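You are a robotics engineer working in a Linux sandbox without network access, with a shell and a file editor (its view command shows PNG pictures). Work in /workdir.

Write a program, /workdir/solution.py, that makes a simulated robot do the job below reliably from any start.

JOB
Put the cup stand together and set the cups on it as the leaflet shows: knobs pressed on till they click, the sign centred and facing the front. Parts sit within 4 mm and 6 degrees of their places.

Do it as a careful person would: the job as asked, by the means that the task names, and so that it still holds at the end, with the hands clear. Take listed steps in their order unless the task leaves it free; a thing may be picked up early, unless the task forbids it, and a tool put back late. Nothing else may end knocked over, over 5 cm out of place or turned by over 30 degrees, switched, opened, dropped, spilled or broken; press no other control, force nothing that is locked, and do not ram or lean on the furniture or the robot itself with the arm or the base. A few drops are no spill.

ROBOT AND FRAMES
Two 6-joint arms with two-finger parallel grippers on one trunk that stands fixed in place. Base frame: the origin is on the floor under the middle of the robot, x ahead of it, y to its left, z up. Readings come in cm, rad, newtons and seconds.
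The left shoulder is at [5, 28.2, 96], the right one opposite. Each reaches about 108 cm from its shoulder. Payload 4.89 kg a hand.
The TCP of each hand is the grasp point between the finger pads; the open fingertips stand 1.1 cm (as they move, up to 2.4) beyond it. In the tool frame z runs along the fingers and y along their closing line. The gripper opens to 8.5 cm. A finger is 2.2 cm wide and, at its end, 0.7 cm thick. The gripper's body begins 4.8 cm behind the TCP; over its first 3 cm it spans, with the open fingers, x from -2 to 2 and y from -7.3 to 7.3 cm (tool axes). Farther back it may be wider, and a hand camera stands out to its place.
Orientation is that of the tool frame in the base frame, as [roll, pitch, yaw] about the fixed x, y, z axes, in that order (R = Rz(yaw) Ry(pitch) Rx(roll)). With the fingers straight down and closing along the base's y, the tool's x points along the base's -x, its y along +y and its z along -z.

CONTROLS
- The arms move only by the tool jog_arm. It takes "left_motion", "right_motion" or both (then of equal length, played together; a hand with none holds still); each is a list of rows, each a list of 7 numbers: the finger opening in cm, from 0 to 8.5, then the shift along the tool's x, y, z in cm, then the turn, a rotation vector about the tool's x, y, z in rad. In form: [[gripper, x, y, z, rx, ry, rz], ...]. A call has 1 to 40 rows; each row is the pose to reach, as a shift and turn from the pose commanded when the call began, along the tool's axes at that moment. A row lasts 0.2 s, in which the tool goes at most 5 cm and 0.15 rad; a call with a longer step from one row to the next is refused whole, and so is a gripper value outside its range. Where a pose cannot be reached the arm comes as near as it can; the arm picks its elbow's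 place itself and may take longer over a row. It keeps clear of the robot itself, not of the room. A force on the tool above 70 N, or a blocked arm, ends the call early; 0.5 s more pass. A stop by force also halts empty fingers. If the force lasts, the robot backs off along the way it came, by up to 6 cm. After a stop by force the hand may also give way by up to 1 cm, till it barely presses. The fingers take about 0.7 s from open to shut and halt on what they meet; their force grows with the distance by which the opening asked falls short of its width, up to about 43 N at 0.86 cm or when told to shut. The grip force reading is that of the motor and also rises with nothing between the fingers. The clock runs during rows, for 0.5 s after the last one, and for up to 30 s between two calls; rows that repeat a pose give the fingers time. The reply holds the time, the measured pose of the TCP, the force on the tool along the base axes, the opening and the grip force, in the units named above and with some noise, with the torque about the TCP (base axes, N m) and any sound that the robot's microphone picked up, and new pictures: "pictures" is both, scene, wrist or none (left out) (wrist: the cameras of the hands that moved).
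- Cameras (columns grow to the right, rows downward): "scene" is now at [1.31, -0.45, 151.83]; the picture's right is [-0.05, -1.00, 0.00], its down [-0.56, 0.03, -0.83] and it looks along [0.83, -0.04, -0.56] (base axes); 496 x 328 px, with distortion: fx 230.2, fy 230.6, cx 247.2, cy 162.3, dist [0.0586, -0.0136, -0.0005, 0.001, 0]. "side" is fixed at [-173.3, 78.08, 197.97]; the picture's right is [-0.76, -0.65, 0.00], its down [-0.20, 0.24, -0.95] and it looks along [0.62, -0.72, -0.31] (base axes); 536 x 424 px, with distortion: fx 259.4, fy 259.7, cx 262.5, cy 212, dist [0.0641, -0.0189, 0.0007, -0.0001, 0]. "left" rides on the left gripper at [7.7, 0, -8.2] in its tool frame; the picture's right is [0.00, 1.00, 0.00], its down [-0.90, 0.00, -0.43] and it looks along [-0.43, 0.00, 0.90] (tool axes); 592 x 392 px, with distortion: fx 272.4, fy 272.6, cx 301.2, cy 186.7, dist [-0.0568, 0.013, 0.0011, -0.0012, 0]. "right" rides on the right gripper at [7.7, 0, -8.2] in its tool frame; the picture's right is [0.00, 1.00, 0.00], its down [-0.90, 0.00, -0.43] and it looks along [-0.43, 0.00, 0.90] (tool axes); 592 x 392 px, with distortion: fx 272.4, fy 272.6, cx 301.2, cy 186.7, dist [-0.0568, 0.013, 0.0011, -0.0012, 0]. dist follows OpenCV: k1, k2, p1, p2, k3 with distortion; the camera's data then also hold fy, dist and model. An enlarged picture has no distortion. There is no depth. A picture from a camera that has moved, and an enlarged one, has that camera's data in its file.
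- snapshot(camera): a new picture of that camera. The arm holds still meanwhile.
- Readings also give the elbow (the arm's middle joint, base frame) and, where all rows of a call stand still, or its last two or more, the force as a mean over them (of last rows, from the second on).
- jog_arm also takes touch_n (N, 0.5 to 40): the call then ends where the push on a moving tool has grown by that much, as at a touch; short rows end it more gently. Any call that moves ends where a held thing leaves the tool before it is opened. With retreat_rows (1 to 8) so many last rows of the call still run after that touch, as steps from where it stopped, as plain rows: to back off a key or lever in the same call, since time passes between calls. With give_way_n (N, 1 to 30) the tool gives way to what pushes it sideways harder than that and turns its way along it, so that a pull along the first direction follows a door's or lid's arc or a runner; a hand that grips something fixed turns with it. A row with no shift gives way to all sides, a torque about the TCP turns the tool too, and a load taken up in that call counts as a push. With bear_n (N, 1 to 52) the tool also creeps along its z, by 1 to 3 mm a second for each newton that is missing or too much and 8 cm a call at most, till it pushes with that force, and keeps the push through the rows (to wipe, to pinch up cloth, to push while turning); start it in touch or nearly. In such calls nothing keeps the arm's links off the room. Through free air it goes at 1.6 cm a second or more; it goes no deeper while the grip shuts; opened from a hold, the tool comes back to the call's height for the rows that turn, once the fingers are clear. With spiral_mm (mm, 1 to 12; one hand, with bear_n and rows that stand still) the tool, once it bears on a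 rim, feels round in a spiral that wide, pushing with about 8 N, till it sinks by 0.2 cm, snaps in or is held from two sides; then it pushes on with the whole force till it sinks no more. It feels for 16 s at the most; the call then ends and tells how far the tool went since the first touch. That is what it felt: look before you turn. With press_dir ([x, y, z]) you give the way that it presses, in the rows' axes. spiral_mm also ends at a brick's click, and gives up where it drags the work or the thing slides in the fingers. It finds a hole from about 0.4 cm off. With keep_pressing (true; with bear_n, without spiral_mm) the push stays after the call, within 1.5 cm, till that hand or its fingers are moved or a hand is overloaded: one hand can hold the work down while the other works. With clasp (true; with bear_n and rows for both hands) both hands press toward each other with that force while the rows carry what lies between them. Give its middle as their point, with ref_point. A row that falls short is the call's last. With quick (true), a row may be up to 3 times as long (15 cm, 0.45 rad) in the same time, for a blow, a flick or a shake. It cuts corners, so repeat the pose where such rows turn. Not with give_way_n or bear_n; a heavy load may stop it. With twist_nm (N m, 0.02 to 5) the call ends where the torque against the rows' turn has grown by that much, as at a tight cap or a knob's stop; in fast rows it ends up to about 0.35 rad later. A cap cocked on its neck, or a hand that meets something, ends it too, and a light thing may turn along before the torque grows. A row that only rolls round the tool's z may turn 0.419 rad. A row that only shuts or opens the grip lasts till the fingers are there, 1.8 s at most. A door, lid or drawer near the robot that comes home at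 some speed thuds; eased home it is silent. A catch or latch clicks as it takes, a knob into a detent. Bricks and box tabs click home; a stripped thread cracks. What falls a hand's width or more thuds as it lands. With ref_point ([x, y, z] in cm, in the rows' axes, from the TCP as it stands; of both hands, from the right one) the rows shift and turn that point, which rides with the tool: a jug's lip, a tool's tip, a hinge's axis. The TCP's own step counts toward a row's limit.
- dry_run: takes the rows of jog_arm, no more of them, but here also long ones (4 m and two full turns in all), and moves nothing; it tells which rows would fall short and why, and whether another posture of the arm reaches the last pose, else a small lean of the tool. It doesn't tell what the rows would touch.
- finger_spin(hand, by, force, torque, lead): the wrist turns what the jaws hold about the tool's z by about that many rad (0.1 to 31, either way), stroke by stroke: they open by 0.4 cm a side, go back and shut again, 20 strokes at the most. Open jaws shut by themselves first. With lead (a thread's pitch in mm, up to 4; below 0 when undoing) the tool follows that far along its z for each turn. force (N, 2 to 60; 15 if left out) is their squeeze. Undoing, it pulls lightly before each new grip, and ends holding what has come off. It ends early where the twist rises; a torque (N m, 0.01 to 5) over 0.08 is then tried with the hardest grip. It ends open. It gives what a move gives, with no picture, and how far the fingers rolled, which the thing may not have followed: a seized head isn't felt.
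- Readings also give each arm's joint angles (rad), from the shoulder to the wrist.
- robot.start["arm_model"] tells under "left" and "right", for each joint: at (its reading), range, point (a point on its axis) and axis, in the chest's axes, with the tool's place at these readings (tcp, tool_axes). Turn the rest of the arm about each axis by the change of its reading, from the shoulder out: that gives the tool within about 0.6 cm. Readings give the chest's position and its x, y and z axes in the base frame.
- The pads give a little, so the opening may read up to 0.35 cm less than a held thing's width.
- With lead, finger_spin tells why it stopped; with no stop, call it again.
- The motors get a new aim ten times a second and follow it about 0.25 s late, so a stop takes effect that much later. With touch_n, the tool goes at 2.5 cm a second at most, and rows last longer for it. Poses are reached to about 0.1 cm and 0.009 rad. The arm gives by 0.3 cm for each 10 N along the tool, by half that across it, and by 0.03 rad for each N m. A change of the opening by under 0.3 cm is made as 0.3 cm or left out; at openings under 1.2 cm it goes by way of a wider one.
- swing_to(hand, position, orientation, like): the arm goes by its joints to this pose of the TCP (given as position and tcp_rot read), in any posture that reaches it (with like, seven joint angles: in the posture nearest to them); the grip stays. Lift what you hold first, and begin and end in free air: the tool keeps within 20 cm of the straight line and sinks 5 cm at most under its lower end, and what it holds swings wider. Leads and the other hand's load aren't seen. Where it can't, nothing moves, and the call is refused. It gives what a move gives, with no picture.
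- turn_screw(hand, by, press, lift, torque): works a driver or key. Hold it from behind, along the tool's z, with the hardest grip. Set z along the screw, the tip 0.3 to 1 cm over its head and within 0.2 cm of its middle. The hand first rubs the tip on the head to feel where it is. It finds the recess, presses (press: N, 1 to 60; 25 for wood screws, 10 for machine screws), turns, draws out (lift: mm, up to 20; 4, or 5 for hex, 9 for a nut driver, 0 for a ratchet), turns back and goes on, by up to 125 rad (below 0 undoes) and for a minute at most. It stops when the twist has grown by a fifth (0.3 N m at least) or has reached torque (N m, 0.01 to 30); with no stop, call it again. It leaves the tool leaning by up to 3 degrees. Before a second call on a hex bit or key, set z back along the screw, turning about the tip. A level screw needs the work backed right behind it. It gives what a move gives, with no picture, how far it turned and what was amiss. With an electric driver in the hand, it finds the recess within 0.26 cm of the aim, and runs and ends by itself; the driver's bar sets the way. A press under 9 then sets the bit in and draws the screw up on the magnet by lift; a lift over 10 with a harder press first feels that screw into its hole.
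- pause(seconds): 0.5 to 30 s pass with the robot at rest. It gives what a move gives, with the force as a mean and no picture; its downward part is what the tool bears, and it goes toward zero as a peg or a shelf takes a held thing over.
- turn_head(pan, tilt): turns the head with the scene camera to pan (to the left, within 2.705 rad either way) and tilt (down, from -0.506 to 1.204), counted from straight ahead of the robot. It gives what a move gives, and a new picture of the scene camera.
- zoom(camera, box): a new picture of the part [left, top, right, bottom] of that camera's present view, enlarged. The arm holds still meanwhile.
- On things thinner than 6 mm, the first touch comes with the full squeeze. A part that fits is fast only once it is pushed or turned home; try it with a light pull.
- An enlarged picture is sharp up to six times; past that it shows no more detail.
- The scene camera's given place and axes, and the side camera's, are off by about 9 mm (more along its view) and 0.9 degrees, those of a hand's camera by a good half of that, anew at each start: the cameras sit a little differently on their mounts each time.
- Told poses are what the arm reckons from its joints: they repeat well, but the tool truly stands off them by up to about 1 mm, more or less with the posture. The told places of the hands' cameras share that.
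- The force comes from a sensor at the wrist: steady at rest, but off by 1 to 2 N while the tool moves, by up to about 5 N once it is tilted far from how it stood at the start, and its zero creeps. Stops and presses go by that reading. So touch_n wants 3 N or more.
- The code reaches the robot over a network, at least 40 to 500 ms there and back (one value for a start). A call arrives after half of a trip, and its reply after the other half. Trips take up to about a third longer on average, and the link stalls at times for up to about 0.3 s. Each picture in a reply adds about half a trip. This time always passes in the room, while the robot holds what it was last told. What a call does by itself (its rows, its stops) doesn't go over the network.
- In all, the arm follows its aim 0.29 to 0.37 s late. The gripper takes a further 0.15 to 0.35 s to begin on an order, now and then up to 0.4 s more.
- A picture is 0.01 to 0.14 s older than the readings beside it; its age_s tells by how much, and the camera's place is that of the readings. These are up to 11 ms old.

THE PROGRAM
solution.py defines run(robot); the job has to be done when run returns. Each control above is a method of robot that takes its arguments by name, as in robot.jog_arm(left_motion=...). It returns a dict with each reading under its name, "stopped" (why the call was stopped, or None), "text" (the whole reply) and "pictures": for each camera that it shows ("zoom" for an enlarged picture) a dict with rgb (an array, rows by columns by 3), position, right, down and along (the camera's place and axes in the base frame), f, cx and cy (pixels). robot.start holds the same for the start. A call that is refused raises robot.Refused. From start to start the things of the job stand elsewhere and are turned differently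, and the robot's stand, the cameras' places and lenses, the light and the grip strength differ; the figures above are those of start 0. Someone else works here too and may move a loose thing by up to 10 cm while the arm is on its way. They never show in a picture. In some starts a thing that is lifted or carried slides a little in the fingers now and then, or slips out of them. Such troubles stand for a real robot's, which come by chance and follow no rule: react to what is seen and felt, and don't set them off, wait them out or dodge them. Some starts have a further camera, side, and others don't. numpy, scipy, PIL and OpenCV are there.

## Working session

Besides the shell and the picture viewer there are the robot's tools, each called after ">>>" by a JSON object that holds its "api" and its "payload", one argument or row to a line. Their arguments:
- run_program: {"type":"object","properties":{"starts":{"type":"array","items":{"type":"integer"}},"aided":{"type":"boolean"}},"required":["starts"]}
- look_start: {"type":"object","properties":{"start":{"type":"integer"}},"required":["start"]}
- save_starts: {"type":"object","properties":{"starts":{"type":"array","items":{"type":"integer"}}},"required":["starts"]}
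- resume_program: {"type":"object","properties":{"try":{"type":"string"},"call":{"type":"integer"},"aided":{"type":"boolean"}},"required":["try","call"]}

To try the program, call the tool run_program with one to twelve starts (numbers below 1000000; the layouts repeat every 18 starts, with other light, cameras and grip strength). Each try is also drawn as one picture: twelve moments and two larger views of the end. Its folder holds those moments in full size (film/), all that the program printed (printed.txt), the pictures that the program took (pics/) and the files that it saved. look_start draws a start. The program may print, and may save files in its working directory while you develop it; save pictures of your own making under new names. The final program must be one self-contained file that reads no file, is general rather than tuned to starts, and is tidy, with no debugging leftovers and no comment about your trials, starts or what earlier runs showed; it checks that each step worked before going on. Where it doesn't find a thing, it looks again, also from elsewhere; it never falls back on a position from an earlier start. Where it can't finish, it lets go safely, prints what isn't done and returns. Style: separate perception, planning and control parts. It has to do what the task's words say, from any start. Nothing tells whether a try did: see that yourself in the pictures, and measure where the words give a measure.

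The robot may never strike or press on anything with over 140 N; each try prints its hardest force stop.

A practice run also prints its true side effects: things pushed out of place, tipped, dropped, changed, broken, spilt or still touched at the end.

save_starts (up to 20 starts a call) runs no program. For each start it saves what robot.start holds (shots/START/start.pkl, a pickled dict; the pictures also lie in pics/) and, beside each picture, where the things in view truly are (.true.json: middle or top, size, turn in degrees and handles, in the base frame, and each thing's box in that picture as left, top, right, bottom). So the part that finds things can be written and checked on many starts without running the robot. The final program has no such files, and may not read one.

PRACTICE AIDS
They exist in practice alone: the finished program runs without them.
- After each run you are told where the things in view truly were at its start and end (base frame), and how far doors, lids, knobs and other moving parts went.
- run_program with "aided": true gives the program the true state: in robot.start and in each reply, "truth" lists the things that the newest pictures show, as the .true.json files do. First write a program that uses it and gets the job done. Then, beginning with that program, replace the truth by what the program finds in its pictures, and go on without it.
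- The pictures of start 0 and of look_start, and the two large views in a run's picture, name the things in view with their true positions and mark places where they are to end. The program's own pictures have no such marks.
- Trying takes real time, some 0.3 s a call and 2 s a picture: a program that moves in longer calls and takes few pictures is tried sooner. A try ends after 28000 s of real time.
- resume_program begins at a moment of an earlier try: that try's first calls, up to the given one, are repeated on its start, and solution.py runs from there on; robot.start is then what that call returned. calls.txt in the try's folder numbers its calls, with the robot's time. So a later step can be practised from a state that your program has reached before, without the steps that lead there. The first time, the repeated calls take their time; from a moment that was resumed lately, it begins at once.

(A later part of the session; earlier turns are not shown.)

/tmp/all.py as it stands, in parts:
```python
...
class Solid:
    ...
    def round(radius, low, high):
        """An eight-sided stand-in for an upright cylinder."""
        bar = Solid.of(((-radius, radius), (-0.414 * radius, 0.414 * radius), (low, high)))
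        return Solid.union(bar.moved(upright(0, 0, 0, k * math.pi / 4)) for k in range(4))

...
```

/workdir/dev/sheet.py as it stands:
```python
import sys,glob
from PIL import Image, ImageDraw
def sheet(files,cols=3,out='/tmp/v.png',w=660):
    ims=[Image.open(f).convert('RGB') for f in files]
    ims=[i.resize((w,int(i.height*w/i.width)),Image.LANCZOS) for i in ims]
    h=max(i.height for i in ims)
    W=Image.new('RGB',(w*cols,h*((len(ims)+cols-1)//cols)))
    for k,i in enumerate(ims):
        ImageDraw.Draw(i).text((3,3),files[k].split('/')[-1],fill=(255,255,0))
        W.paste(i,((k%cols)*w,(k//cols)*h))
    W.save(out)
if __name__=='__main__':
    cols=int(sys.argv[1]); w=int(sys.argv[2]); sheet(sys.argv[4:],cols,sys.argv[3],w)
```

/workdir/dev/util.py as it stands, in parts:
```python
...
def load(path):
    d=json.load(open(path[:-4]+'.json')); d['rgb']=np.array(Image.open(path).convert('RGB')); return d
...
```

```bash
cd /workdir/dev && sed -n 168,196p ../runs/016_start117/dev.log | cut -c1-200; echo; sed -n 230,262p ../runs/016_start117/dev.log | cut -c1-200; for r in 114 115 118 119 121 122 123 124; do echo == $r; grep -A14 -m2 "^BRING side" ../runs/016_start$r/dev.log | grep "BRING\|_side\|heldside\|_base" | cut -c1-150; done
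```

```text
 #123 t275 r n24 g3.3  -> [ 90.78 -23.03  88.12] op 3.24 F [-0.2, -0.9, 1.2]  
  f037_side #124 sup 0.91/0.73 n 79 d [-0.01  0.03  0.    0.    0.   -0.18] OK
 #125 t276 r n2 g3.3  -> [ 90.77 -23.11  86.64] op 3.24 F [-0.4, -0.8, 1.6]  
 #126 t278 r n6 g3.3 {'touch_n': 5.0} -> [ 90.81 -23.2   83.74] op 3.24 F [0.0, -1.2, 1.3]  
 #127 t279 r n1 g0.0  -> [ 90.8  -23.19  83.71] op 1.6 F [-0.1, -0.8, 1.4]  
LIFT
 #128 t281 r n5 g0.0  -> [ 90.81 -23.22  86.21] op 1.6 F [-0.5, -0.5, -0.9]  
 #129 t288 r n32 g0.0  -> [65.18 -2.89 85.54] op 1.6 F [-1.6, -0.8, 0.0]  
LINE_UP side [-10.   -1.5   1.2]
  f038_heldside #130 sup 0.82/0.60 n 52 d [ 0.11 -0.05  0.08 -0.06 -0.18 -0.33] OK
  f039_base #130 sup 1.00/1.00 n 77 d [-0.02 -0.03  0.    0.    0.    0.18] OK
 #131 t290 r n2 g0.0  -> [65.16 -2.89 85.63] op 1.6 F [-1.1, -0.2, -0.7]  
INSERT side [-10.   -1.5   1.2]
 #132 t291 r n3 g0.0 {'touch_n': 10.0} -> [65.08 -2.88 84.65] op 1.6 F [-0.8, -0.5, 0.0]  
 #133 t294 r n10 g0.0 {'touch_n': 5.0} -> [65.09 -2.84 83.6 ] op 1.6 F [-1.6, 0.0, 1.6] stopped in row 10 (right hand): TOUCH 
 #134 t295 r n1 g3.3  -> [65.08 -2.84 83.6 ] op 3.32 F [-1.3, -0.2, 0.6]  
 #135 t297 r n5 g3.3  -> [65.07 -2.84 88.09] op 3.32 F [-1.0, -0.5, -0.2]  
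CHECK_SEAT side [-10.   -1.5   1.2]
 #136 t302 r n22 g3.3  -> [62.27 -5.5  97.78] op 3.32 F [-0.7, -0.1, 1.1]  
  f040_base #137 sup 0.98/0.95 n 89 d [ 0.05  0.1   0.    0.    0.   -0.18] OK
  f041_side #137 sup 0.90/0.85 n 99 d [ 0.02 -0.52  0.32 -2.5  -0.09 -0.09] OK
 #138 t305 r n12 g3.3  -> [63.81 -9.09 99.63] op 3.32 F [-1.0, -0.1, 0.2]  
  f042_base #139 sup 0.95/0.93 n 250 d [-0.    0.01  0.    0.    0.    0.02] OK
  f043_side #139 sup 0.86/0.77 n 188 d [ 0.02 -0.5   0.39 -2.28 -0.37 -0.16] OK
 #140 t310 r n23 g3.3  -> [62.12 -0.5  99.01] op 3.32 F [0.3, -0.9, -0.2]  
  f044_base #141 sup 0.93/0.89 n 332 d [-0.   -0.    0.    0.    0.    0.01] OK
  f045_side #141 sup 0.84/0.73 n 275 d [ 0.   -0.51  0.41 -2.3  -0.4  -0.12] OK
SETBACK the side is not seen to sit well
LOOK_AGAIN

FILL side [-10.   -1.5   1.2]
PLACE_BASE
BRING side right cost 1.0 grip [0.  4.  9.1] tilt 0.00 side [-10.   -1.5   1.2]
TAKE side right cost 1.0 grip [0.  4.  9.1] tilt 0.00
 #154 t353 r n21 g3.3  -> [65.21 -2.78 88.17] op 3.32 F [-0.4, 0.0, -0.2]  
  f065_side #155 sup 0.74/0.54 n 103 d [ 0.    0.11  0.    0.    0.   -0.24] OK
 #156 t354 r n2 g3.3  -> [65.13 -2.66 86.59] op 3.32 F [-0.6, 0.0, 0.6]  
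 #157 t356 r n6 g3.3 {'touch_n': 5.0} -> [65.14 -2.67 83.68] op 3.32 F [0.0, 0.3, 0.8]  
 #158 t358 r n1 g0.0  -> [65.12 -2.67 83.68] op 1.6 F [-0.4, 0.4, 1.4]  
LIFT
 #159 t359 r n5 g0.0  -> [65.16 -2.7  86.2 ] op 1.6 F [-0.3, 0.4, -1.8]  
 #160 t360 r n2 g0.0  -> [65.17 -2.68 85.56] op 1.6 F [0.1, 0.4, -1.0]  
LINE_UP side [-10.   -1.5   1.2]
  f066_heldside #161 sup 0.74/0.38 n 51 d [-0.04 -0.09  0.01 -0.04 -0.12 -0.12] OK
  f067_base #161 sup 0.93/0.92 n 80 d [-0.07 -0.04  0.    0.    0.    0.13] OK
 #162 t362 r n1 g0.0  -> [65.09 -2.75 85.49] op 1.6 F [-0.1, 0.2, -0.7]  
INSERT side [-10.   -1.5   1.2]
 #163 t363 r n3 g0.0 {'touch_n': 10.0} -> [65.07 -2.77 84.65] op 1.6 F [-1.2, 0.1, -0.5]  
 #164 t366 r n11 g0.0 {'touch_n': 5.0} -> [65.03 -2.74 83.7 ] op 1.6 F [-0.4, -0.7, 1.4] stopped in row 10 (right hand): TOUCH 
 #165 t367 r n5 g0.0 {'bear_n': 12} -> [65.04 -2.74 83.69] op 1.6 F [-0.3, -1.2, 10.6]  
 #166 t369 r n1 g3.3  -> [65.05 -2.75 83.69] op 3.32 F [-0.3, 0.1, 0.6]  
 #167 t371 r n5 g3.3  -> [65.   -2.74 87.7 ] op 3.32 F [-0.5, 0.4, 0.1]  
CHECK_SEAT side [-10.   -1.5   1.2]
 #168 t376 r n21 g3.3  -> [62.31 -5.44 97.76] op 3.32 F [-0.6, 0.3, 0.8]  
  f068_base #169 sup 0.98/0.95 n 89 d [ 0.1   0.07  0.    0.    0.   -0.29] OK
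  f069_side #169 sup 0.93/0.88 n 99 d [ 0.02 -0.51  0.31 -2.47 -0.18 -0.04] OK
 #170 t379 r n13 g3.3  -> [63.83 -9.01 99.54] op 3.32 F [-1.5, 0.3, 0.1]  
  f070_base #171 sup 0.90/0.86 n 265 d [-0.02  0.01  0.    0.    0.    0.02] OK
  f071_side #171 sup 0.86/0.77 n 188 d [ 0.   -0.48  0.4  -2.19 -0.39 -0.04] OK
 #172 t384 r n23 g3.3  -> [62.02 -0.5  99.13] op 3.32 F [-0.1, -0.6, -0.1]  
  f072_base #173 sup 0.97/0.91 n 320 d [-0.02  0.    0.    0.    0.    0.03] OK
  f073_side #173 sup 0.80/0.72 n 275 d [ 0.01 -0.49  0.43 -2.17 -0.54 -0.08] OK
SETBACK the side is not seen to sit well
== 114
BRING side right cost 2.8 grip [-0.    3.82  9.07] tilt 0.30 side [-10.   -1.5   1.2]
  f021_side #125 sup 0.89/0.71 n 80 d [ 0.04 -0.22  0.    0.    0.   -0.01] OK
  f022_heldside #131 sup 0.82/0.45 n 52 d [ 0.01  0.01  0.01  0.06 -0.03 -0.08] OK
  f023_base #131 sup 1.00/1.00 n 78 d [ 0.11 -0.19  0.    0.    0.   -0.3 ] OK
BRING side right cost 0.2 grip [0.  4.  9.1] tilt 0.00 side [10.  -1.5  1.2]
  f026_side #140 sup 0.91/0.80 n 105 d [ 0.03 -0.22  0.    0.    0.    0.09] OK
  f027_heldside #146 sup 0.93/0.80 n 61 d [-0.02  0.01 -0.01  0.18  0.01 -0.16] OK
  f028_base #146 sup 0.94/0.90 n 74 d [ 0.   -0.03  0.    0.    0.    0.1 ] OK
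== 115
BRING side right cost 3.1 grip [-0.    3.74  9.04] tilt 0.45 side [-10.   -1.5   1.2]
  f021_side #125 sup 0.89/0.90 n 72 d [ 0.03  0.01  0.    0.    0.   -0.08] OK
  f022_heldside #131 sup 0.82/0.48 n 53 d [ 0.01 -0.1   0.01 -0.13 -0.04 -0.34] OK
  f023_base #131 sup 1.00/1.00 n 79 d [ 0.12  0.14  0.    0.    0.   -0.1 ] OK
BRING side right cost 2.0 grip [-0.    3.82  9.07] tilt 0.30 side [10.  -1.5  1.2]
  f026_side #141 sup 0.87/0.71 n 80 d [ 0.06 -0.    0.    0.    0.    0.05] OK
  f027_heldside #147 sup 0.84/0.65 n 52 d [ 0.05 -0.12  0.15 -0.17 -2.54 -0.44] OK
  f028_base #147 sup 0.94/0.90 n 67 d [0.09 0.01 0.   0.   0.   0.09] OK
  f029_heldside #149 sup 0.90/0.68 n 52 d [ 0.   -0.06  0.03 -0.15  0.01  0.13] OK
== 118
BRING side right cost 2.8 grip [-0.    3.82  9.07] tilt 0.30 side [-10.   -1.5   1.2]
  f021_side #153 sup 0.89/0.73 n 78 d [-0.01  0.02  0.    0.    0.   -0.1 ] OK
  f022_heldside #159 sup 0.80/0.64 n 50 d [ 0.01 -0.03  0.04 -0.07 -0.1   0.  ] OK
  f023_base #159 sup 0.97/0.94 n 65 d [-0.04 -0.14  0.    0.    0.   -0.12] OK
BRING side right cost 1.0 grip [-0.    3.91  9.09] tilt 0.15 side [10.  -1.5  1.2]
  f026_side #169 sup 0.95/0.82 n 82 d [0.   0.01 0.   0.   0.   0.08] OK
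  f027_heldside #175 sup 0.84/0.63 n 52 d [-0.03 -0.02  0.02 -0.01 -0.08 -0.02] OK
  f028_base #175 sup 0.96/0.93 n 66 d [0.07 0.   0.   0.   0.   0.08] OK
== 119
BRING side right cost 2.8 grip [-0.    3.82  9.07] tilt 0.30 side [-10.   -1.5   1.2]
  f012_side #86 sup 0.88/0.66 n 78 d [ 0.14 -0.04  0.    0.    0.   -0.35] OK
  f013_heldside #92 sup 0.22/0.17 n 45 d [ 0.  0. -0. -0.  0.  0.] BAD
  f014_heldside #94 sup 0.84/0.45 n 46 d [ 0.05 -0.14  0.01 -0.08 -0.04 -0.35] OK
BRING side right cost 0.2 grip [0.  4.  9.1] tilt 0.00 side [10.  -1.5  1.2]
  f019_side #106 sup 0.88/0.87 n 91 d [ 0.15 -0.15  0.    0.    0.   -0.41] OK
  f020_heldside #112 sup 0.91/0.82 n 47 d [ 0.03 -0.14  0.01 -0.04  0.03 -0.22] OK
  f021_base #112 sup 0.89/0.84 n 65 d [ 0.14 -0.01  0.    0.    0.    0.18] OK
== 121
BRING side right cost 3.1 grip [-0.    3.82  9.07] tilt 0.30 side [-10.   -1.5   1.2]
  f015_side #97 sup 0.92/0.90 n 82 d [ 0.07 -0.    0.    0.    0.    0.14] OK
  f016_heldside #103 sup 0.82/0.36 n 52 d [ 0.02 -0.06  0.02 -0.01 -0.04 -0.18] OK
  f017_base #103 sup 1.00/1.00 n 85 d [ 0.01 -0.06  0.    0.    0.    0.12] OK
BRING side right cost 4.4 grip [-0.    3.82  9.07] tilt 0.30 side [10.  -1.5  1.2]
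  f020_side #113 sup 0.91/0.80 n 82 d [-0.01  0.04  0.    0.    0.   -0.35] OK
  f021_heldside #119 sup 0.89/0.78 n 55 d [ 0.04  0.    0.03 -0.   -0.02 -0.03] OK
  f022_base #119 sup 0.87/0.76 n 72 d [ 0.02 -0.07  0.    0.    0.    0.07] OK
== 122
BRING side right cost 3.2 grip [-0.    3.74  9.04] tilt 0.45 side [-10.   -1.5   1.2]
  f021_side #125 sup 0.87/0.89 n 78 d [ 0.01 -0.05  0.    0.    0.   -0.25] OK
  f022_heldside #131 sup 0.86/0.50 n 50 d [-0.   -0.   -0.01 -0.01 -0.03  0.02] OK
  f023_base #131 sup 1.00/1.00 n 80 d [-0.02 -0.15  0.    0.    0.   -0.14] OK
BRING side right cost 2.0 grip [-0.    3.82  9.07] tilt 0.30 side [10.  -1.5  1.2]
  f026_side #140 sup 0.91/0.70 n 80 d [ 0.04  0.    0.    0.    0.   -0.09] OK
  f027_heldside #146 sup 0.87/0.60 n 51 d [ 0.1  -0.    0.07  0.02 -2.79 -0.07] OK
  f028_base #146 sup 0.95/0.91 n 75 d [ 0.06 -0.05  0.    0.    0.    0.  ] OK
  f029_heldside #148 sup 0.87/0.60 n 51 d [-0.01 -0.03 -0.01 -0.04  0.01 -0.08] OK
== 123
BRING side right cost 2.8 grip [-0.    3.82  9.07] tilt 0.30 side [-10.   -1.5   1.2]
  f040_side #141 sup 0.92/0.65 n 80 d [ 0.09  0.07  0.    0.    0.   -0.5 ] OK
  f041_heldside #147 sup 0.84/0.54 n 54 d [ 0.04 -0.09  0.37 -0.15  1.45 -0.46] OK
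  f042_base #147 sup 0.77/0.59 n 79 d [ 0.06 -0.03  0.    0.    0.   -0.  ] OK
BRING side left cost 0.4 grip [0.  4.  9.1] tilt 0.00 side [-10.   -1.5   1.2]
  f072_side #185 sup 0.39/0.25 n 105 d [-0.26  0.14  0.   -0.   -0.    0.46] BAD
  f073_base #194 sup 0.94/0.92 n 758 d [-0.06  0.    0.    0.    0.    0.1 ] OK
== 124
BRING side right cost 2.7 grip [-0.    3.82  9.07] tilt 0.30 side [-10.   -1.5   1.2]
  f041_side #144 sup 0.89/0.68 n 80 d [ 0.01  0.04  0.    0.    0.   -0.28] OK
  f042_heldside #150 sup 0.79/0.34 n 51 d [ 0.04 -0.05  0.03  0.03 -0.06 -0.17] OK
  f043_base #150 sup 0.89/0.84 n 77 d [-0.02 -0.07  0.    0.    0.    0.04] OK
BRING side right cost 0.9 grip [-0.    3.91  9.09] tilt 0.15 side [10.  -1.5  1.2]
  f046_side #160 sup 0.91/0.64 n 84 d [ 0.03  0.02  0.    0.    0.   -0.28] OK
  f047_heldside #166 sup 0.85/0.72 n 49 d [-0.01 -0.03  0.02 -0.09 -0.06 -0.01] OK
  f048_base #166 sup 0.96/0.93 n 71 d [ 0.07  0.01  0.    0.    0.   -0.03] OK
```

```bash
cd /workdir/runs && for r in 015_* 016_*; do echo "== $r"; python - $r <<'PY'
import sys,re
n=0
for l in open(sys.argv[1]+'/dev.log'):
    if l.startswith('TAKE'): n+=1
    m=re.match(r'  f\d+_held(\w+) #(\d+) sup (\S+) n \d+ d \[(.*)\] (\w+)',l)
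    if m:
        d=[float(v) for v in m.group(4).split()]
        if abs(d[4])>1.2 or abs(d[2])>.2 or abs(d[0])>.25 or m.group(5)=='BAD': print('  take',n,m.group(1),m.group(2),m.group(3),d,m.group(5))
    if l.startswith('SETBACK'): print('  take',n,l.strip()[:120])
PY
done; ls 016_start113 | grep -v "^f[0-9]\|state"; cat 016_start113/printed.txt | tail -5 | cut -c1-300
```

```text
== 015_start0
  take 6 SETBACK the shelf is not where it was
  take 7 SETBACK the shelf is not in the fingers as it was
  take 7 SETBACK the shelf is not in the fingers as it was
== 015_start110
  take 2 SETBACK the fingers missed the knob
== 015_start111
  take 7 SETBACK the stand is not where it was
  take 8 SETBACK the stand is not where it was
  take 9 SETBACK the side does not go in
  take 10 SETBACK the stand is not where it was
== 015_start112
  take 17 SETBACK the knob cannot be brought to its seat
  take 19 SETBACK there is no free way
  take 20 SETBACK there is no free way
  take 21 SETBACK there is no free way
  take 22 SETBACK there is no free way
== 016_start113
  take 8 SETBACK stopped in row 15 (right hand): the held thing left the tool; the commanded pose is now the measured one
  take 9 side 171 0.87/0.72 [0.07, -0.08, 0.31, -0.1, -4.75, -0.22] OK
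  take 9 SETBACK the side is not seen to sit well
  take 10 SETBACK the side is not seen to sit well
  take 11 side 274 0.97/0.81 [0.12, -0.09, -0.26, -0.23, 2.1, -0.12] OK
  take 11 SETBACK the side is not seen to sit well
  take 12 SETBACK the side is not seen to sit well
== 016_start114
  take 20 post 333 0.94/0.93 [0.19, 0.02, -0.36, 0.19, -2.57, 0.02] OK
  take 23 cup 387 0.98/0.96 [0.11, 0.0, -0.03, -0.01, -3.72, -0.0] OK
  take 24 cup 404 0.93/0.87 [0.24, 0.01, -0.3, 0.0, 0.46, 0.0] OK
== 016_start115
  take 1 knob 41 1.00/1.00 [-0.07, -0.02, 0.19, 0.0, -1.35, -0.0] OK
  take 5 knob 94 0.75/0.60 [0.0, 0.0, 0.0, 0.0, 0.0, -0.0] BAD
  take 9 side 147 0.84/0.65 [0.05, -0.12, 0.15, -0.17, -2.54, -0.44] OK
  take 18 knob 298 0.83/0.75 [-0.18, -0.01, 0.34, 0.02, -5.75, -0.0] OK
  take 18 knob 300 1.00/1.00 [-0.01, -0.02, -0.12, 0.01, 5.54, 0.0] OK
== 016_start116
  take 8 SETBACK the side is not seen to sit well
  take 10 SETBACK the side is not where it was
  take 11 SETBACK stopped in row 26 (right hand): the force on the tool passed its limit at 83 N (the readings are from after the 
  take 11 side 209 0.73/0.41 [0.21, -0.01, -1.06, 0.09, 1.16, -0.16] OK
  take 12 SETBACK stopped in row 26 (right hand): the force on the tool passed its limit at 120 N (the readings are from after the
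  take 12 side 254 0.19/0.17 [-0.0, -0.0, 0.0, 0.0, 0.0, -0.0] BAD
  take 13 SETBACK stopped in row 26 (right hand): the force on the tool passed its limit at 140 N (the readings are from after the
  take 13 side 299 0.84/0.41 [0.56, 0.01, -1.3, 0.1, 1.41, -0.02] OK
== 016_start117
  take 3 SETBACK the knob is not where it was
  take 8 SETBACK the side is not seen to sit well
  take 9 SETBACK the side is not seen to sit well
  take 10 SETBACK the side is not seen to sit well
  take 11 SETBACK the side is not seen to sit well
== 016_start118
  take 0 SETBACK the base was not found
  take 11 SETBACK the shelf is not where it was
  take 16 knob 286 1.00/1.00 [-0.14, -0.02, 0.13, 0.0, -2.41, -0.0] OK
  take 18 knob 322 1.00/1.00 [-0.09, -0.02, 0.18, 0.0, -2.38, 0.0] OK
== 016_start119
  take 3 knob 68 0.75/0.66 [-0.29, -0.01, 0.35, 0.01, -0.76, -0.0] OK
  take 5 side 92 0.22/0.17 [0.0, 0.0, -0.0, -0.0, 0.0, 0.0] BAD
  take 7 SETBACK the stand is not where it was
  take 8 SETBACK the fingers met something beside the shelf
  take 12 knob 219 1.00/1.00 [-0.1, 0.02, 0.1, 0.0, -1.97, 0.0] OK
  take 15 knob 270 0.75/0.66 [-0.06, -0.01, 0.04, 0.0, -5.97, 0.0] OK
  take 15 knob 272 0.78/0.62 [-0.14, -0.01, 0.2, -0.0, 10.54, 0.0] OK
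  take 17 knob 307 1.00/1.00 [-0.19, 0.02, 0.06, 0.0, -2.31, 0.0] OK
  take 23 cup 407 0.78/0.60 [-0.04, -0.03, 0.25, -0.01, -13.43, -0.01] OK
  take 26 cup 460 0.86/0.72 [0.14, -0.05, -0.01, 0.03, -1.53, 0.0] OK
== 016_start120
  take 4 SETBACK stopped in row 13 (right hand): the held thing left the tool; the commanded pose is now the measured one
  take 5 side 117 0.68/0.50 [0.12, -0.08, 1.24, 0.11, -8.37, -0.33] OK
  take 5 side 119 0.87/0.62 [-0.33, -0.02, 1.12, -0.04, 8.21, 0.16] OK
  take 5 SETBACK no side was found
  take 5 SETBACK no side was found
  take 5 SETBACK no side was found
  take 5 SETBACK no side was found
  take 5 SETBACK no side was found
== 016_start121
  take 11 knob 180 1.00/1.00 [-0.02, 0.02, 0.11, 0.0, -2.42, 0.0] OK
  take 12 knob 198 1.00/1.00 [-0.01, 0.01, 0.21, -0.0, -0.97, 0.0] OK
  take 19 SETBACK the sign is not seen to sit well
  take 24 cup 415 0.92/0.81 [0.17, -0.03, -0.25, 0.01, 1.08, -0.03] OK
== 016_start122
  take 9 side 146 0.87/0.60 [0.1, -0.0, 0.07, 0.02, -2.79, -0.07] OK
  take 14 knob 227 1.00/1.00 [-0.06, -0.01, 0.16, -0.0, -2.21, -0.0] OK
  take 18 knob 296 1.00/1.00 [-0.06, 0.01, 0.19, 0.0, -1.71, 0.0] OK
  take 21 sign 350 1.00/0.95 [-0.17, 0.04, 0.26, 0.02, 2.11, 0.19] OK
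  take 24 cup 400 0.76/0.61 [0.08, 0.02, -0.39, -0.06, 0.34, 0.0] OK
  take 27 cup 454 0.90/0.78 [0.25, 0.04, -0.33, -0.05, -0.24, 0.0] OK
== 016_start123
  take 1 SETBACK the knob is not where it was
  take 9 side 147 0.84/0.54 [0.04, -0.09, 0.37, -0.15, 1.45, -0.46] OK
  take 9 SETBACK the side is not seen to sit well
  take 11 SETBACK the side is not where it was
  take 12 SETBACK the side is not where it was
  take 13 SETBACK stopped in row 25 (right hand): the force on the tool passed its limit at 120 N (the readings are from after the
  take 13 side 239 0.68/0.37 [0.25, -0.08, -0.31, -0.04, -13.56, -0.34] OK
  take 13 SETBACK the side cannot be set down
== 016_start124
  take 7 SETBACK the base is not where it was slid
  take 13 shelf 212 0.92/0.87 [0.14, 0.0, 0.23, -0.0, 4.78, 0.03] OK
  take 16 knob 263 1.00/1.00 [-0.06, 0.01, 0.17, 0.0, -2.22, -0.0] OK
  take 21 post 357 1.00/1.00 [-0.17, -0.02, 0.12, 0.06, 1.98, -0.04] OK
  take 23 cup 401 0.86/0.70 [0.2, -0.02, -0.3, 0.04, 0.94, -0.0] OK
  take 25 cup 434 0.94/0.87 [0.26, -0.03, -0.2, 0.03, 2.34, 0.01] OK
  take 26 cup 455 0.72/0.63 [0.15, -0.02, -0.34, 0.03, 0.05, -0.04] OK
  take 26 SETBACK the stand is not where it was
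calls.txt
dev.log
film
film.png
pics
printed.txt
scene.pkl
solution.py
Not done: a white cup is not in its place.
Not done: a white cup is not in its place.
Not done: a green cup is not in its place.
Not done: a green cup is not in its place.
calls 340 real 848 setbacks ['#130 stopped in row 15 (right hand): the held thing left the tool; the commanded pose is now the mea', '#185 the side is not seen to sit well', '#236 the side is not seen to sit well', '#288 the side is not seen to sit well', '#339 the side is not seen to sit well']
```

```bash
cd /workdir/runs && for r in 016_start113 016_start120; do echo == $r; grep -n -B9 -A12 -m1 "SETBACK.*\(left\|leav\|slip\|held\)" $r/dev.log | cut -c1-220; done
```

```text
== 016_start113
144-TAKE side right cost 2.8 grip [-0.    3.82  9.07] tilt 0.30
145- #124 t304 r n18 g3.3  -> [ 95.94 -32.24  88.11] op 3.24 F [0.3, 0.2, -0.4]  
146-  f021_side #125 sup 0.91/0.74 n 80 d [ 0.03 -0.04  0.    0.    0.   -0.04] OK
147- #126 t306 r n2 g3.3  -> [ 95.68 -32.41  86.65] op 3.24 F [0.0, -0.3, -1.3]  
148- #127 t308 r n6 g3.3 {'touch_n': 5.0} -> [ 95.72 -32.46  83.73] op 3.24 F [0.4, -0.7, -0.6]  
149- #128 t309 r n1 g0.0  -> [ 95.72 -32.44  83.72] op 1.6 F [0.4, 0.3, -0.7]  
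150-LIFT
151- #129 t311 r n5 g0.0  -> [ 95.76 -32.45  86.25] op 1.6 F [0.3, -0.8, -2.2]  
152- #130 t315 r n15 g0.0  -> [78.84 -2.55 85.64] op 0.0 F [0.1, 0.1, -0.7] stopped in row 15 (right hand): the held thing left the tool 
153:SETBACK stopped in row 15 (right hand): the held thing left the tool; the commanded pose is now the measured one
154- #131 t316 r n1 g0.0  -> [78.83 -2.55 85.67] op 0.0 F [-0.2, -0.2, -0.6]  
155- #132 t318 r n1 g3.3  -> [78.83 -2.56 85.67] op 3.28 F [0.0, 0.1, -0.7]  
156- #133 t320 r n5 g3.3  -> [78.84 -2.6  90.18] op 3.28 F [0.1, 0.2, -1.1]  
157-LOOK_AGAIN
158- #134 t324 r n14 g3.3  -> [ 49.95 -41.93 114.  ] op 3.28 F [0.3, -0.1, -1.1]  
159- #135 t325 l n3 g3.5  -> [ 58.    36.99 114.01] op 3.48 F [-1.0, 0.2, 0.6]  
160- #137 t328 l n9 g3.5  -> [ 62.05   8.97 114.13] op 3.48 F [0.0, -0.5, 0.4]  
161- #139 t332 l n11 g3.5  -> [ 50.06  42.09 113.87] op 3.48 F [-0.1, -0.1, 0.8]  
162- #140 t333 r n3 g3.3  -> [ 58.05 -47.   113.89] op 3.28 F [-0.1, -0.3, -0.3]  
163- #142 t336 r n9 g3.3  -> [ 61.9  -18.92 114.04] op 3.28 F [0.6, 0.1, -0.2]  
164-  f022_base #143 sup 0.75/0.61 n 974 d [ 0.01 -0.17  0.    0.    0.   -0.27] OK
165-  f023_rack #143 sup 0.85/0.85 n 814 d [ 0.04 -0.02  0.    0.    0.   -0.14] OK
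== 016_start120
74-TAKE side right cost 2.8 grip [-0.    3.82  9.07] tilt 0.30
75- #70 t172 r n17 g3.3  -> [ 91.13 -32.44  88.26] op 3.25 F [-0.5, -0.3, 0.4]  
76-  f009_side #71 sup 0.90/0.71 n 81 d [ 0.06  0.11  0.    0.    0.   -0.15] OK
77- #72 t173 r n2 g3.3  -> [ 91.24 -32.46  86.57] op 3.25 F [-0.6, -0.6, 1.4]  
78- #73 t175 r n6 g3.3 {'touch_n': 5.0} -> [ 91.32 -32.47  83.68] op 3.25 F [-0.7, 0.1, 1.0]  
79- #74 t177 r n1 g0.0  -> [ 91.31 -32.46  83.68] op 1.6 F [-0.3, 0.3, 1.1]  
80-LIFT
81- #75 t179 r n5 g0.0  -> [ 91.32 -32.49  86.21] op 1.6 F [-1.0, -0.9, -1.4]  
82- #76 t182 r n13 g0.0  -> [83.67 -2.79 85.63] op 0.0 F [-0.9, 0.3, 0.9] stopped in row 13 (right hand): the held thing left the tool 
83:SETBACK stopped in row 13 (right hand): the held thing left the tool; the commanded pose is now the measured one
84- #77 t183 r n1 g0.0  -> [83.69 -2.81 85.58] op 0.0 F [-1.0, 0.1, 0.9]  
85- #78 t185 r n1 g3.3  -> [83.69 -2.81 85.58] op 3.28 F [-0.8, 0.1, 0.8]  
86- #79 t187 r n5 g3.3  -> [83.67 -2.85 90.07] op 3.28 F [-0.4, -1.0, 0.1]  
87-LOOK_AGAIN
88- #80 t191 r n15 g3.3  -> [ 49.99 -42.01 113.98] op 3.28 F [-0.4, -0.2, 0.5]  
89- #81 t193 l n3 g3.5  -> [ 57.96  37.08 113.92] op 3.47 F [-0.6, 0.0, 0.0]  
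90- #83 t196 l n9 g3.5  -> [ 62.09   8.96 113.93] op 3.47 F [-0.2, 0.3, -0.9]  
91- #85 t200 l n11 g3.5  -> [ 50.01  41.99 113.94] op 3.47 F [-0.3, -1.1, -0.1]  
92- #86 t202 r n3 g3.3  -> [ 58.03 -47.05 113.94] op 3.28 F [-1.4, -0.2, -0.3]  
93- #88 t205 r n9 g3.3  -> [ 61.83 -18.91 114.06] op 3.28 F [-0.1, -1.1, 0.1]  
94-  f010_base #89 sup 0.98/0.97 n 983 d [-0.03 -0.07  0.    0.    0.    0.02] OK
95-  f011_rack #89 sup 0.83/0.73 n 784 d [-0.01  0.03  0.    0.    0.    0.06] OK
```

```bash
cd /workdir/runs && for r in 016_start119 016_start124; do echo == $r; grep -B5 -A50 -m1 "SETBACK the stand is not" $r/dev.log | grep -v "False\|_cup\|_knob\|^ #" | cut -c1-200; done; python - <<'PY'
import glob,pickle,numpy as np,math
for r in sorted(glob.glob('/workdir/runs/016*')):
    fs=sorted(glob.glob(r+'/state_*.pkl'),key=lambda f:int(f.split('_')[-1][:-4])); out=[];last=None
    for f in fs:
        D=pickle.load(open(f,'rb')); P=D['things'][D['base']][1]; p=np.array([P[0,3],P[1,3],math.degrees(math.atan2(P[1,0],P[0,0]))])
        if last is None or np.abs(p-last).max()>.8: out.append(f"#{D['n']} {p.round(1)}"); last=p
    print(r[-3:],round(D['height'],2),*out)
PY
```

```text
== 016_start119
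LINE_UP shelf [ 0.  -7.5  4.2]
  f025_heldshelf #128 sup 0.96/0.68 n 54 d [ 0.04 -0.03 -0.01  0.01  0.11 -0.09] OK
  f026_base #128 sup 0.49/0.19 n 46 d [-0.   -0.09  0.    0.    0.   -0.16] BAD
SETBACK the stand is not where it was
PUT_DOWN [79.28 18.28 72.95]
  f027_heldshelf #132 sup 0.87/0.59 n 54 d [-0.01  0.11  0.02 -0.03  0.03  0.04] OK
LOOK_AGAIN
  f028_base #145 sup 0.78/0.70 n 1374 d [-0.24 -0.06  0.    0.    0.   -0.25] OK
  f029_rack #145 sup 0.83/0.81 n 698 d [ 0.08  0.03  0.    0.    0.   -0.37] OK
  f030_signholder #145 sup 0.61/0.56 n 342 d [-0.01  0.    0.    0.    0.   -0.13] OK
  f031_shelf #145 sup 0.76/0.68 n 373 d [-0.05 -0.07  0.    0.    0.    0.11] OK
  f032_shelf #145 sup 0.74/0.71 n 346 d [ 0.06 -0.04  0.    0.    0.    0.06] OK
  f033_shelf #145 sup 0.75/0.70 n 386 d [-0.02  0.05  0.    0.    0.    0.02] OK
SEARCH
  face 0.3346989154815674
  things 23 missing [] empty 18
FILL shelf [ 0.  -7.5  4.2]
BRING shelf left cost 2.6 grip [0.16 0.   2.36] tilt 0.15 shelf [ 0.  -7.5  4.2]
TAKE shelf left cost 2.6 grip [0.16 0.   2.36] tilt 0.15
  f046_shelf #150 sup 1.00/1.00 n 96 d [0.04 0.05 0.   0.   0.   0.01] OK
== 016_start124
  f141_heldcup #455 sup 0.72/0.63 n 36 d [ 0.15 -0.02 -0.34  0.03  0.05 -0.04] OK
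  f142_base #455 sup 0.61/0.57 n 151 d [0.02 0.03 0.   0.   0.   0.46] OK
  f143_heldcup #457 sup 0.66/0.55 n 35 d [-0.   -0.01 -0.01  0.01 -0.01 -0.02] OK
  f144_base #457 sup 0.55/0.54 n 151 d [-0.01  0.01  0.    0.    0.    0.13] BAD
SETBACK the stand is not where it was
PUT_DOWN [108.93 -44.34  72.97]
  f145_heldcup #461 sup 0.68/0.50 n 35 d [-0.04  0.   -0.02  0.02  0.01 -0.02] OK
LOOK_AGAIN
  f146_base #475 sup 0.87/0.86 n 3106 d [ 0.03  0.04  0.    0.    0.   -0.38] OK
  f147_rack #475 sup 0.94/0.86 n 254 d [ 0.17 -0.    0.    0.    0.   -0.61] OK
  f148_signholder #475 sup 0.69/0.66 n 244 d [-0.02  0.01  0.    0.    0.   -0.22] OK
SEARCH
  things 23 missing [] empty 3
FILL white cup [ 4.  -1.5  8.5]
BRING white cup right cost 9.4 grip [-0.53  0.    3.47] tilt 0.75 white cup [ 4.  -1.5  8.5]
TAKE white cup right cost 9.4 grip [-0.53  0.    3.47] tilt 0.75
LIFT
113 73.11 #32 [ 94.4 -12.7 -90.6] #163 [ 76.5 -12.6 -89.8]
114 72.95 #32 [ 87.2  -3.3 -98.2] #138 [ 73.7  -3.4 -90.8]
115 72.97 #32 [ 88.1  -6.7 -91.3] #139 [ 78.7  -8.3 -90.3]
116 72.91 #32 [ 86.9  -1.3 -87.9] #157 [ 74.6  -2.8 -82.5] #198 [ 73.1  -2.8 -89.6]
117 73.12 #32 [88.  -2.  -5.1] #153 [75.3 -4.9  1.7]
118 73.02 #62 [ 90.5  -7.7 -98.1] #167 [ 78.9  -7.5 -91.2]
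119 72.95 #32 [ 83.5  -1.6 -94. ] #104 [ 78.1  -1.6 -93.4]
120 73.07 #32 [ 86.1 -12.7 -84. ] #109 [ 81.6 -12.8 -89.2] #131 [ 81.2 -12.4 -90.4]
121 73.02 #32 [89.9 -0.2 -4.2] #111 [80.  -1.8 -4.7]
122 73.07 #32 [ 94.6   2.1 -86. ] #138 [ 79.3   2.3 -91.8]
123 73.0 #32 [ 85.6  -8.9 -91. ] #173 [ 74.1  -7.3 -90.1] #196 [ 73.2  -8.9 -90.7]
124 72.97 #32 [ 93.1  -7.9 -78.8] #133 [ 79.8  -6.9 -86.1] #158 [ 78.8  -8.3 -85.4]
```

```bash
cd /workdir/runs && python ../dev/sheet.py 2 800 /tmp/v.png 016_start119/f026_base.jpg 016_start124/f144_base.jpg 016_start119/f023_base.jpg 016_start119/f046_shelf.jpg; grep -A6 "f046_shelf" 016_start119/dev.log | cut -c1-200; grep -h "_base" 016_*/dev.log | awk '{split($4,a,"/"); if (a[1]<0.7) print}' | cut -c1-120 | head -50
```

```text
  f046_shelf #150 sup 1.00/1.00 n 96 d [0.04 0.05 0.   0.   0.   0.01] OK
 #151 t321 l n2 g7.3  -> [79.53 18.38 78.32] op 7.33 F [0.1, 0.7, 0.8]  
 #152 t324 l n7 g7.3 {'touch_n': 5.0} -> [79.39 18.29 75.84] op 7.35 F [-0.1, 1.3, 2.5] stopped in row 7 (left hand): TOUCH 
SETBACK the fingers met something beside the shelf
 #153 t324 l n1 g7.3  -> [79.39 18.28 75.85] op 7.35 F [-0.1, 1.3, 2.6]  
 #154 t326 l n5 g7.3  -> [79.42 18.27 80.34] op 7.33 F [0.3, 1.2, -0.4]  
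LOOK_AGAIN
  f044_base #173 sup 0.67/0.31 n 90 d [-0.04 -0.03  0.    0.    0.   -0.01] OK
  f045_base #181 sup 0.68/0.34 n 110 d [-0.   -0.51  0.    0.    0.   -0.3 ] OK
  f047_base #183 sup 0.64/0.31 n 160 d [ 0.   -0.06  0.    0.    0.    0.05] OK
  f049_base #185 sup 0.61/0.20 n 321 d [ 0.01  0.    0.    0.    0.   -0.  ] BAD
  f072_base #232 sup 0.68/0.32 n 113 d [-0.07  0.02  0.    0.    0.   -0.29] OK
  f074_base #234 sup 0.61/0.29 n 164 d [0.01 0.14 0.   0.   0.   0.02] BAD
  f075_base #236 sup 0.63/0.35 n 337 d [0.03 0.64 0.   0.   0.   0.08] OK
  f103_base #286 sup 0.59/0.22 n 157 d [ 0.01 -0.04  0.    0.    0.    0.07] BAD
  f104_base #288 sup 0.56/0.16 n 300 d [ 0.01 -0.03  0.    0.    0.    0.02] BAD
  f127_base #335 sup 0.48/0.38 n 137 d [-0.23  0.19  0.    0.    0.   -1.83] BAD
  f128_base #337 sup 0.63/0.32 n 160 d [-0.03  0.13  0.    0.    0.   -0.27] OK
  f130_base #339 sup 0.66/0.58 n 328 d [0.01 0.66 0.   0.   0.   0.02] OK
  f130_base #461 sup 0.64/0.61 n 259 d [ 0.03  0.04  0.    0.    0.   -0.12] OK
  f087_base #328 sup 0.69/0.70 n 293 d [-0.01  0.01  0.    0.    0.    0.02] OK
  f024_base #141 sup 0.62/0.26 n 182 d [-0.07  0.12  0.    0.    0.   -0.26] BAD
  f025_base #143 sup 0.57/0.27 n 233 d [-0.06  0.1   0.    0.    0.   -0.16] BAD
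  f026_base #145 sup 0.60/0.29 n 357 d [-0.04  0.12  0.    0.    0.   -0.23] BAD
  f029_base #182 sup 0.59/0.49 n 115 d [ 0.32 -0.01  0.    0.    0.    0.57] OK
  f035_base #193 sup 0.65/0.59 n 49 d [ 0.07 -0.03  0.    0.    0.    0.13] OK
  f026_base #128 sup 0.49/0.19 n 46 d [-0.   -0.09  0.    0.    0.   -0.16] BAD
  f139_base #399 sup 0.67/0.64 n 305 d [-0.07  0.06  0.    0.    0.    0.17] OK
  f146_base #416 sup 0.68/0.52 n 289 d [-0.08  0.1   0.    0.    0.    0.17] OK
  f152_base #426 sup 0.69/0.53 n 144 d [ 0.09 -0.02  0.    0.    0.   -0.15] OK
  f153_base #433 sup 0.68/0.61 n 363 d [-0.05  0.03  0.    0.    0.    0.08] OK
  f162_base #452 sup 0.68/0.52 n 249 d [-0.11  0.04  0.    0.    0.    0.14] OK
  f167_base #467 sup 0.69/0.62 n 299 d [-0.09  0.1   0.    0.    0.    0.11] OK
  f123_base #415 sup 0.66/0.59 n 170 d [ 0.   -0.07  0.    0.    0.    0.11] OK
  f131_base #440 sup 0.69/0.67 n 254 d [-0.01  0.03  0.    0.    0.   -0.01] OK
  f136_base #455 sup 0.66/0.65 n 293 d [ 0.07  0.02  0.    0.    0.   -0.01] OK
  f020_base #122 sup 0.26/0.21 n 124 d [-0.42  0.54  0.    0.    0.    0.01] BAD
  f021_base #131 sup 0.34/0.27 n 1032 d [-0.23  0.12  0.    0.    0.   -1.27] BAD
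  f112_base #376 sup 0.67/0.66 n 389 d [-0.09 -0.05  0.    0.    0.    0.01] OK
  f133_base #434 sup 0.66/0.64 n 83 d [ 0.06 -0.04  0.    0.    0.   -0.03] OK
  f135_base #436 sup 0.67/0.65 n 92 d [-0.02  0.    0.    0.    0.    0.02] OK
  f136_base #445 sup 0.68/0.64 n 303 d [-0.05  0.    0.    0.    0.   -0.04] OK
  f142_base #455 sup 0.61/0.57 n 151 d [0.02 0.03 0.   0.   0.   0.46] OK
  f144_base #457 sup 0.55/0.54 n 151 d [-0.01  0.01  0.    0.    0.    0.13] BAD
  f154_base #483 sup 0.58/0.55 n 150 d [-0.   -0.    0.    0.    0.    0.31] OK
  f155_base #490 sup 0.60/0.55 n 396 d [-0.01  0.02  0.    0.    0.   -0.37] OK
  f157_base #492 sup 0.65/0.62 n 838 d [ 0.01 -0.01  0.    0.    0.    0.03] OK
  f162_base #507 sup 0.69/0.67 n 264 d [-0.08  0.07  0.    0.    0.    0.18] OK
  f167_base #522 sup 0.65/0.61 n 272 d [-0.03  0.04  0.    0.    0.    0.05] OKTraceback (most recent call last):
  File "/workdir/runs/../dev/sheet.py", line 13, in <module>
    cols=int(sys.argv[1]); w=int(sys.argv[2]); sheet(sys.argv[4:],cols,sys.argv[3],w)
                                               ~~~~~^^^^^^^^^^^^^^^^^^^^^^^^^^^^^^^^^
  File "/workdir/runs/../dev/sheet.py", line 4, in sheet
    ims=[Image.open(f).convert('RGB') for f in files]
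         ~~~~~~~~~~^^^
    fp = builtins.open(filename, "rb")
FileNotFoundError: [Errno 2] No such file or directory: '016_start119/f023_base.jpg'
```

View /tmp/v.png

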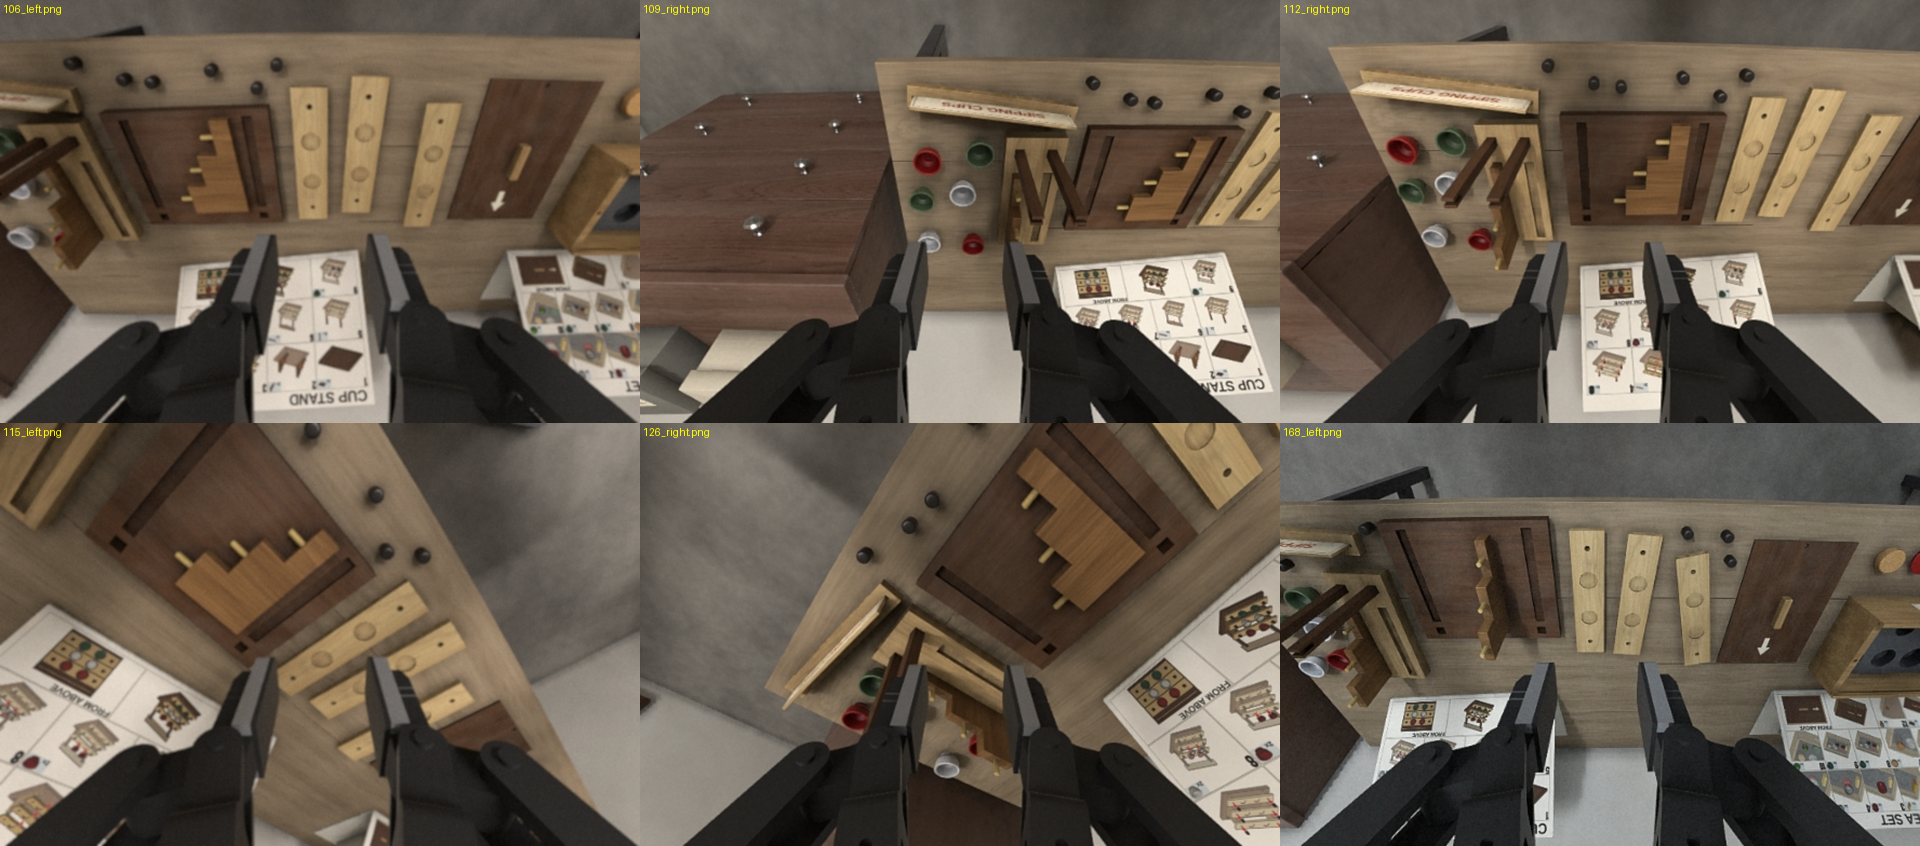

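```bash
cd /workdir/runs && python ../dev/sheet.py 2 800 /tmp/v.png 016_start119/f026_base.jpg 016_start124/f144_base.jpg 016_start124/f154_base.jpg 016_start119/f046_shelf.jpg
```

```text
(no output)
```

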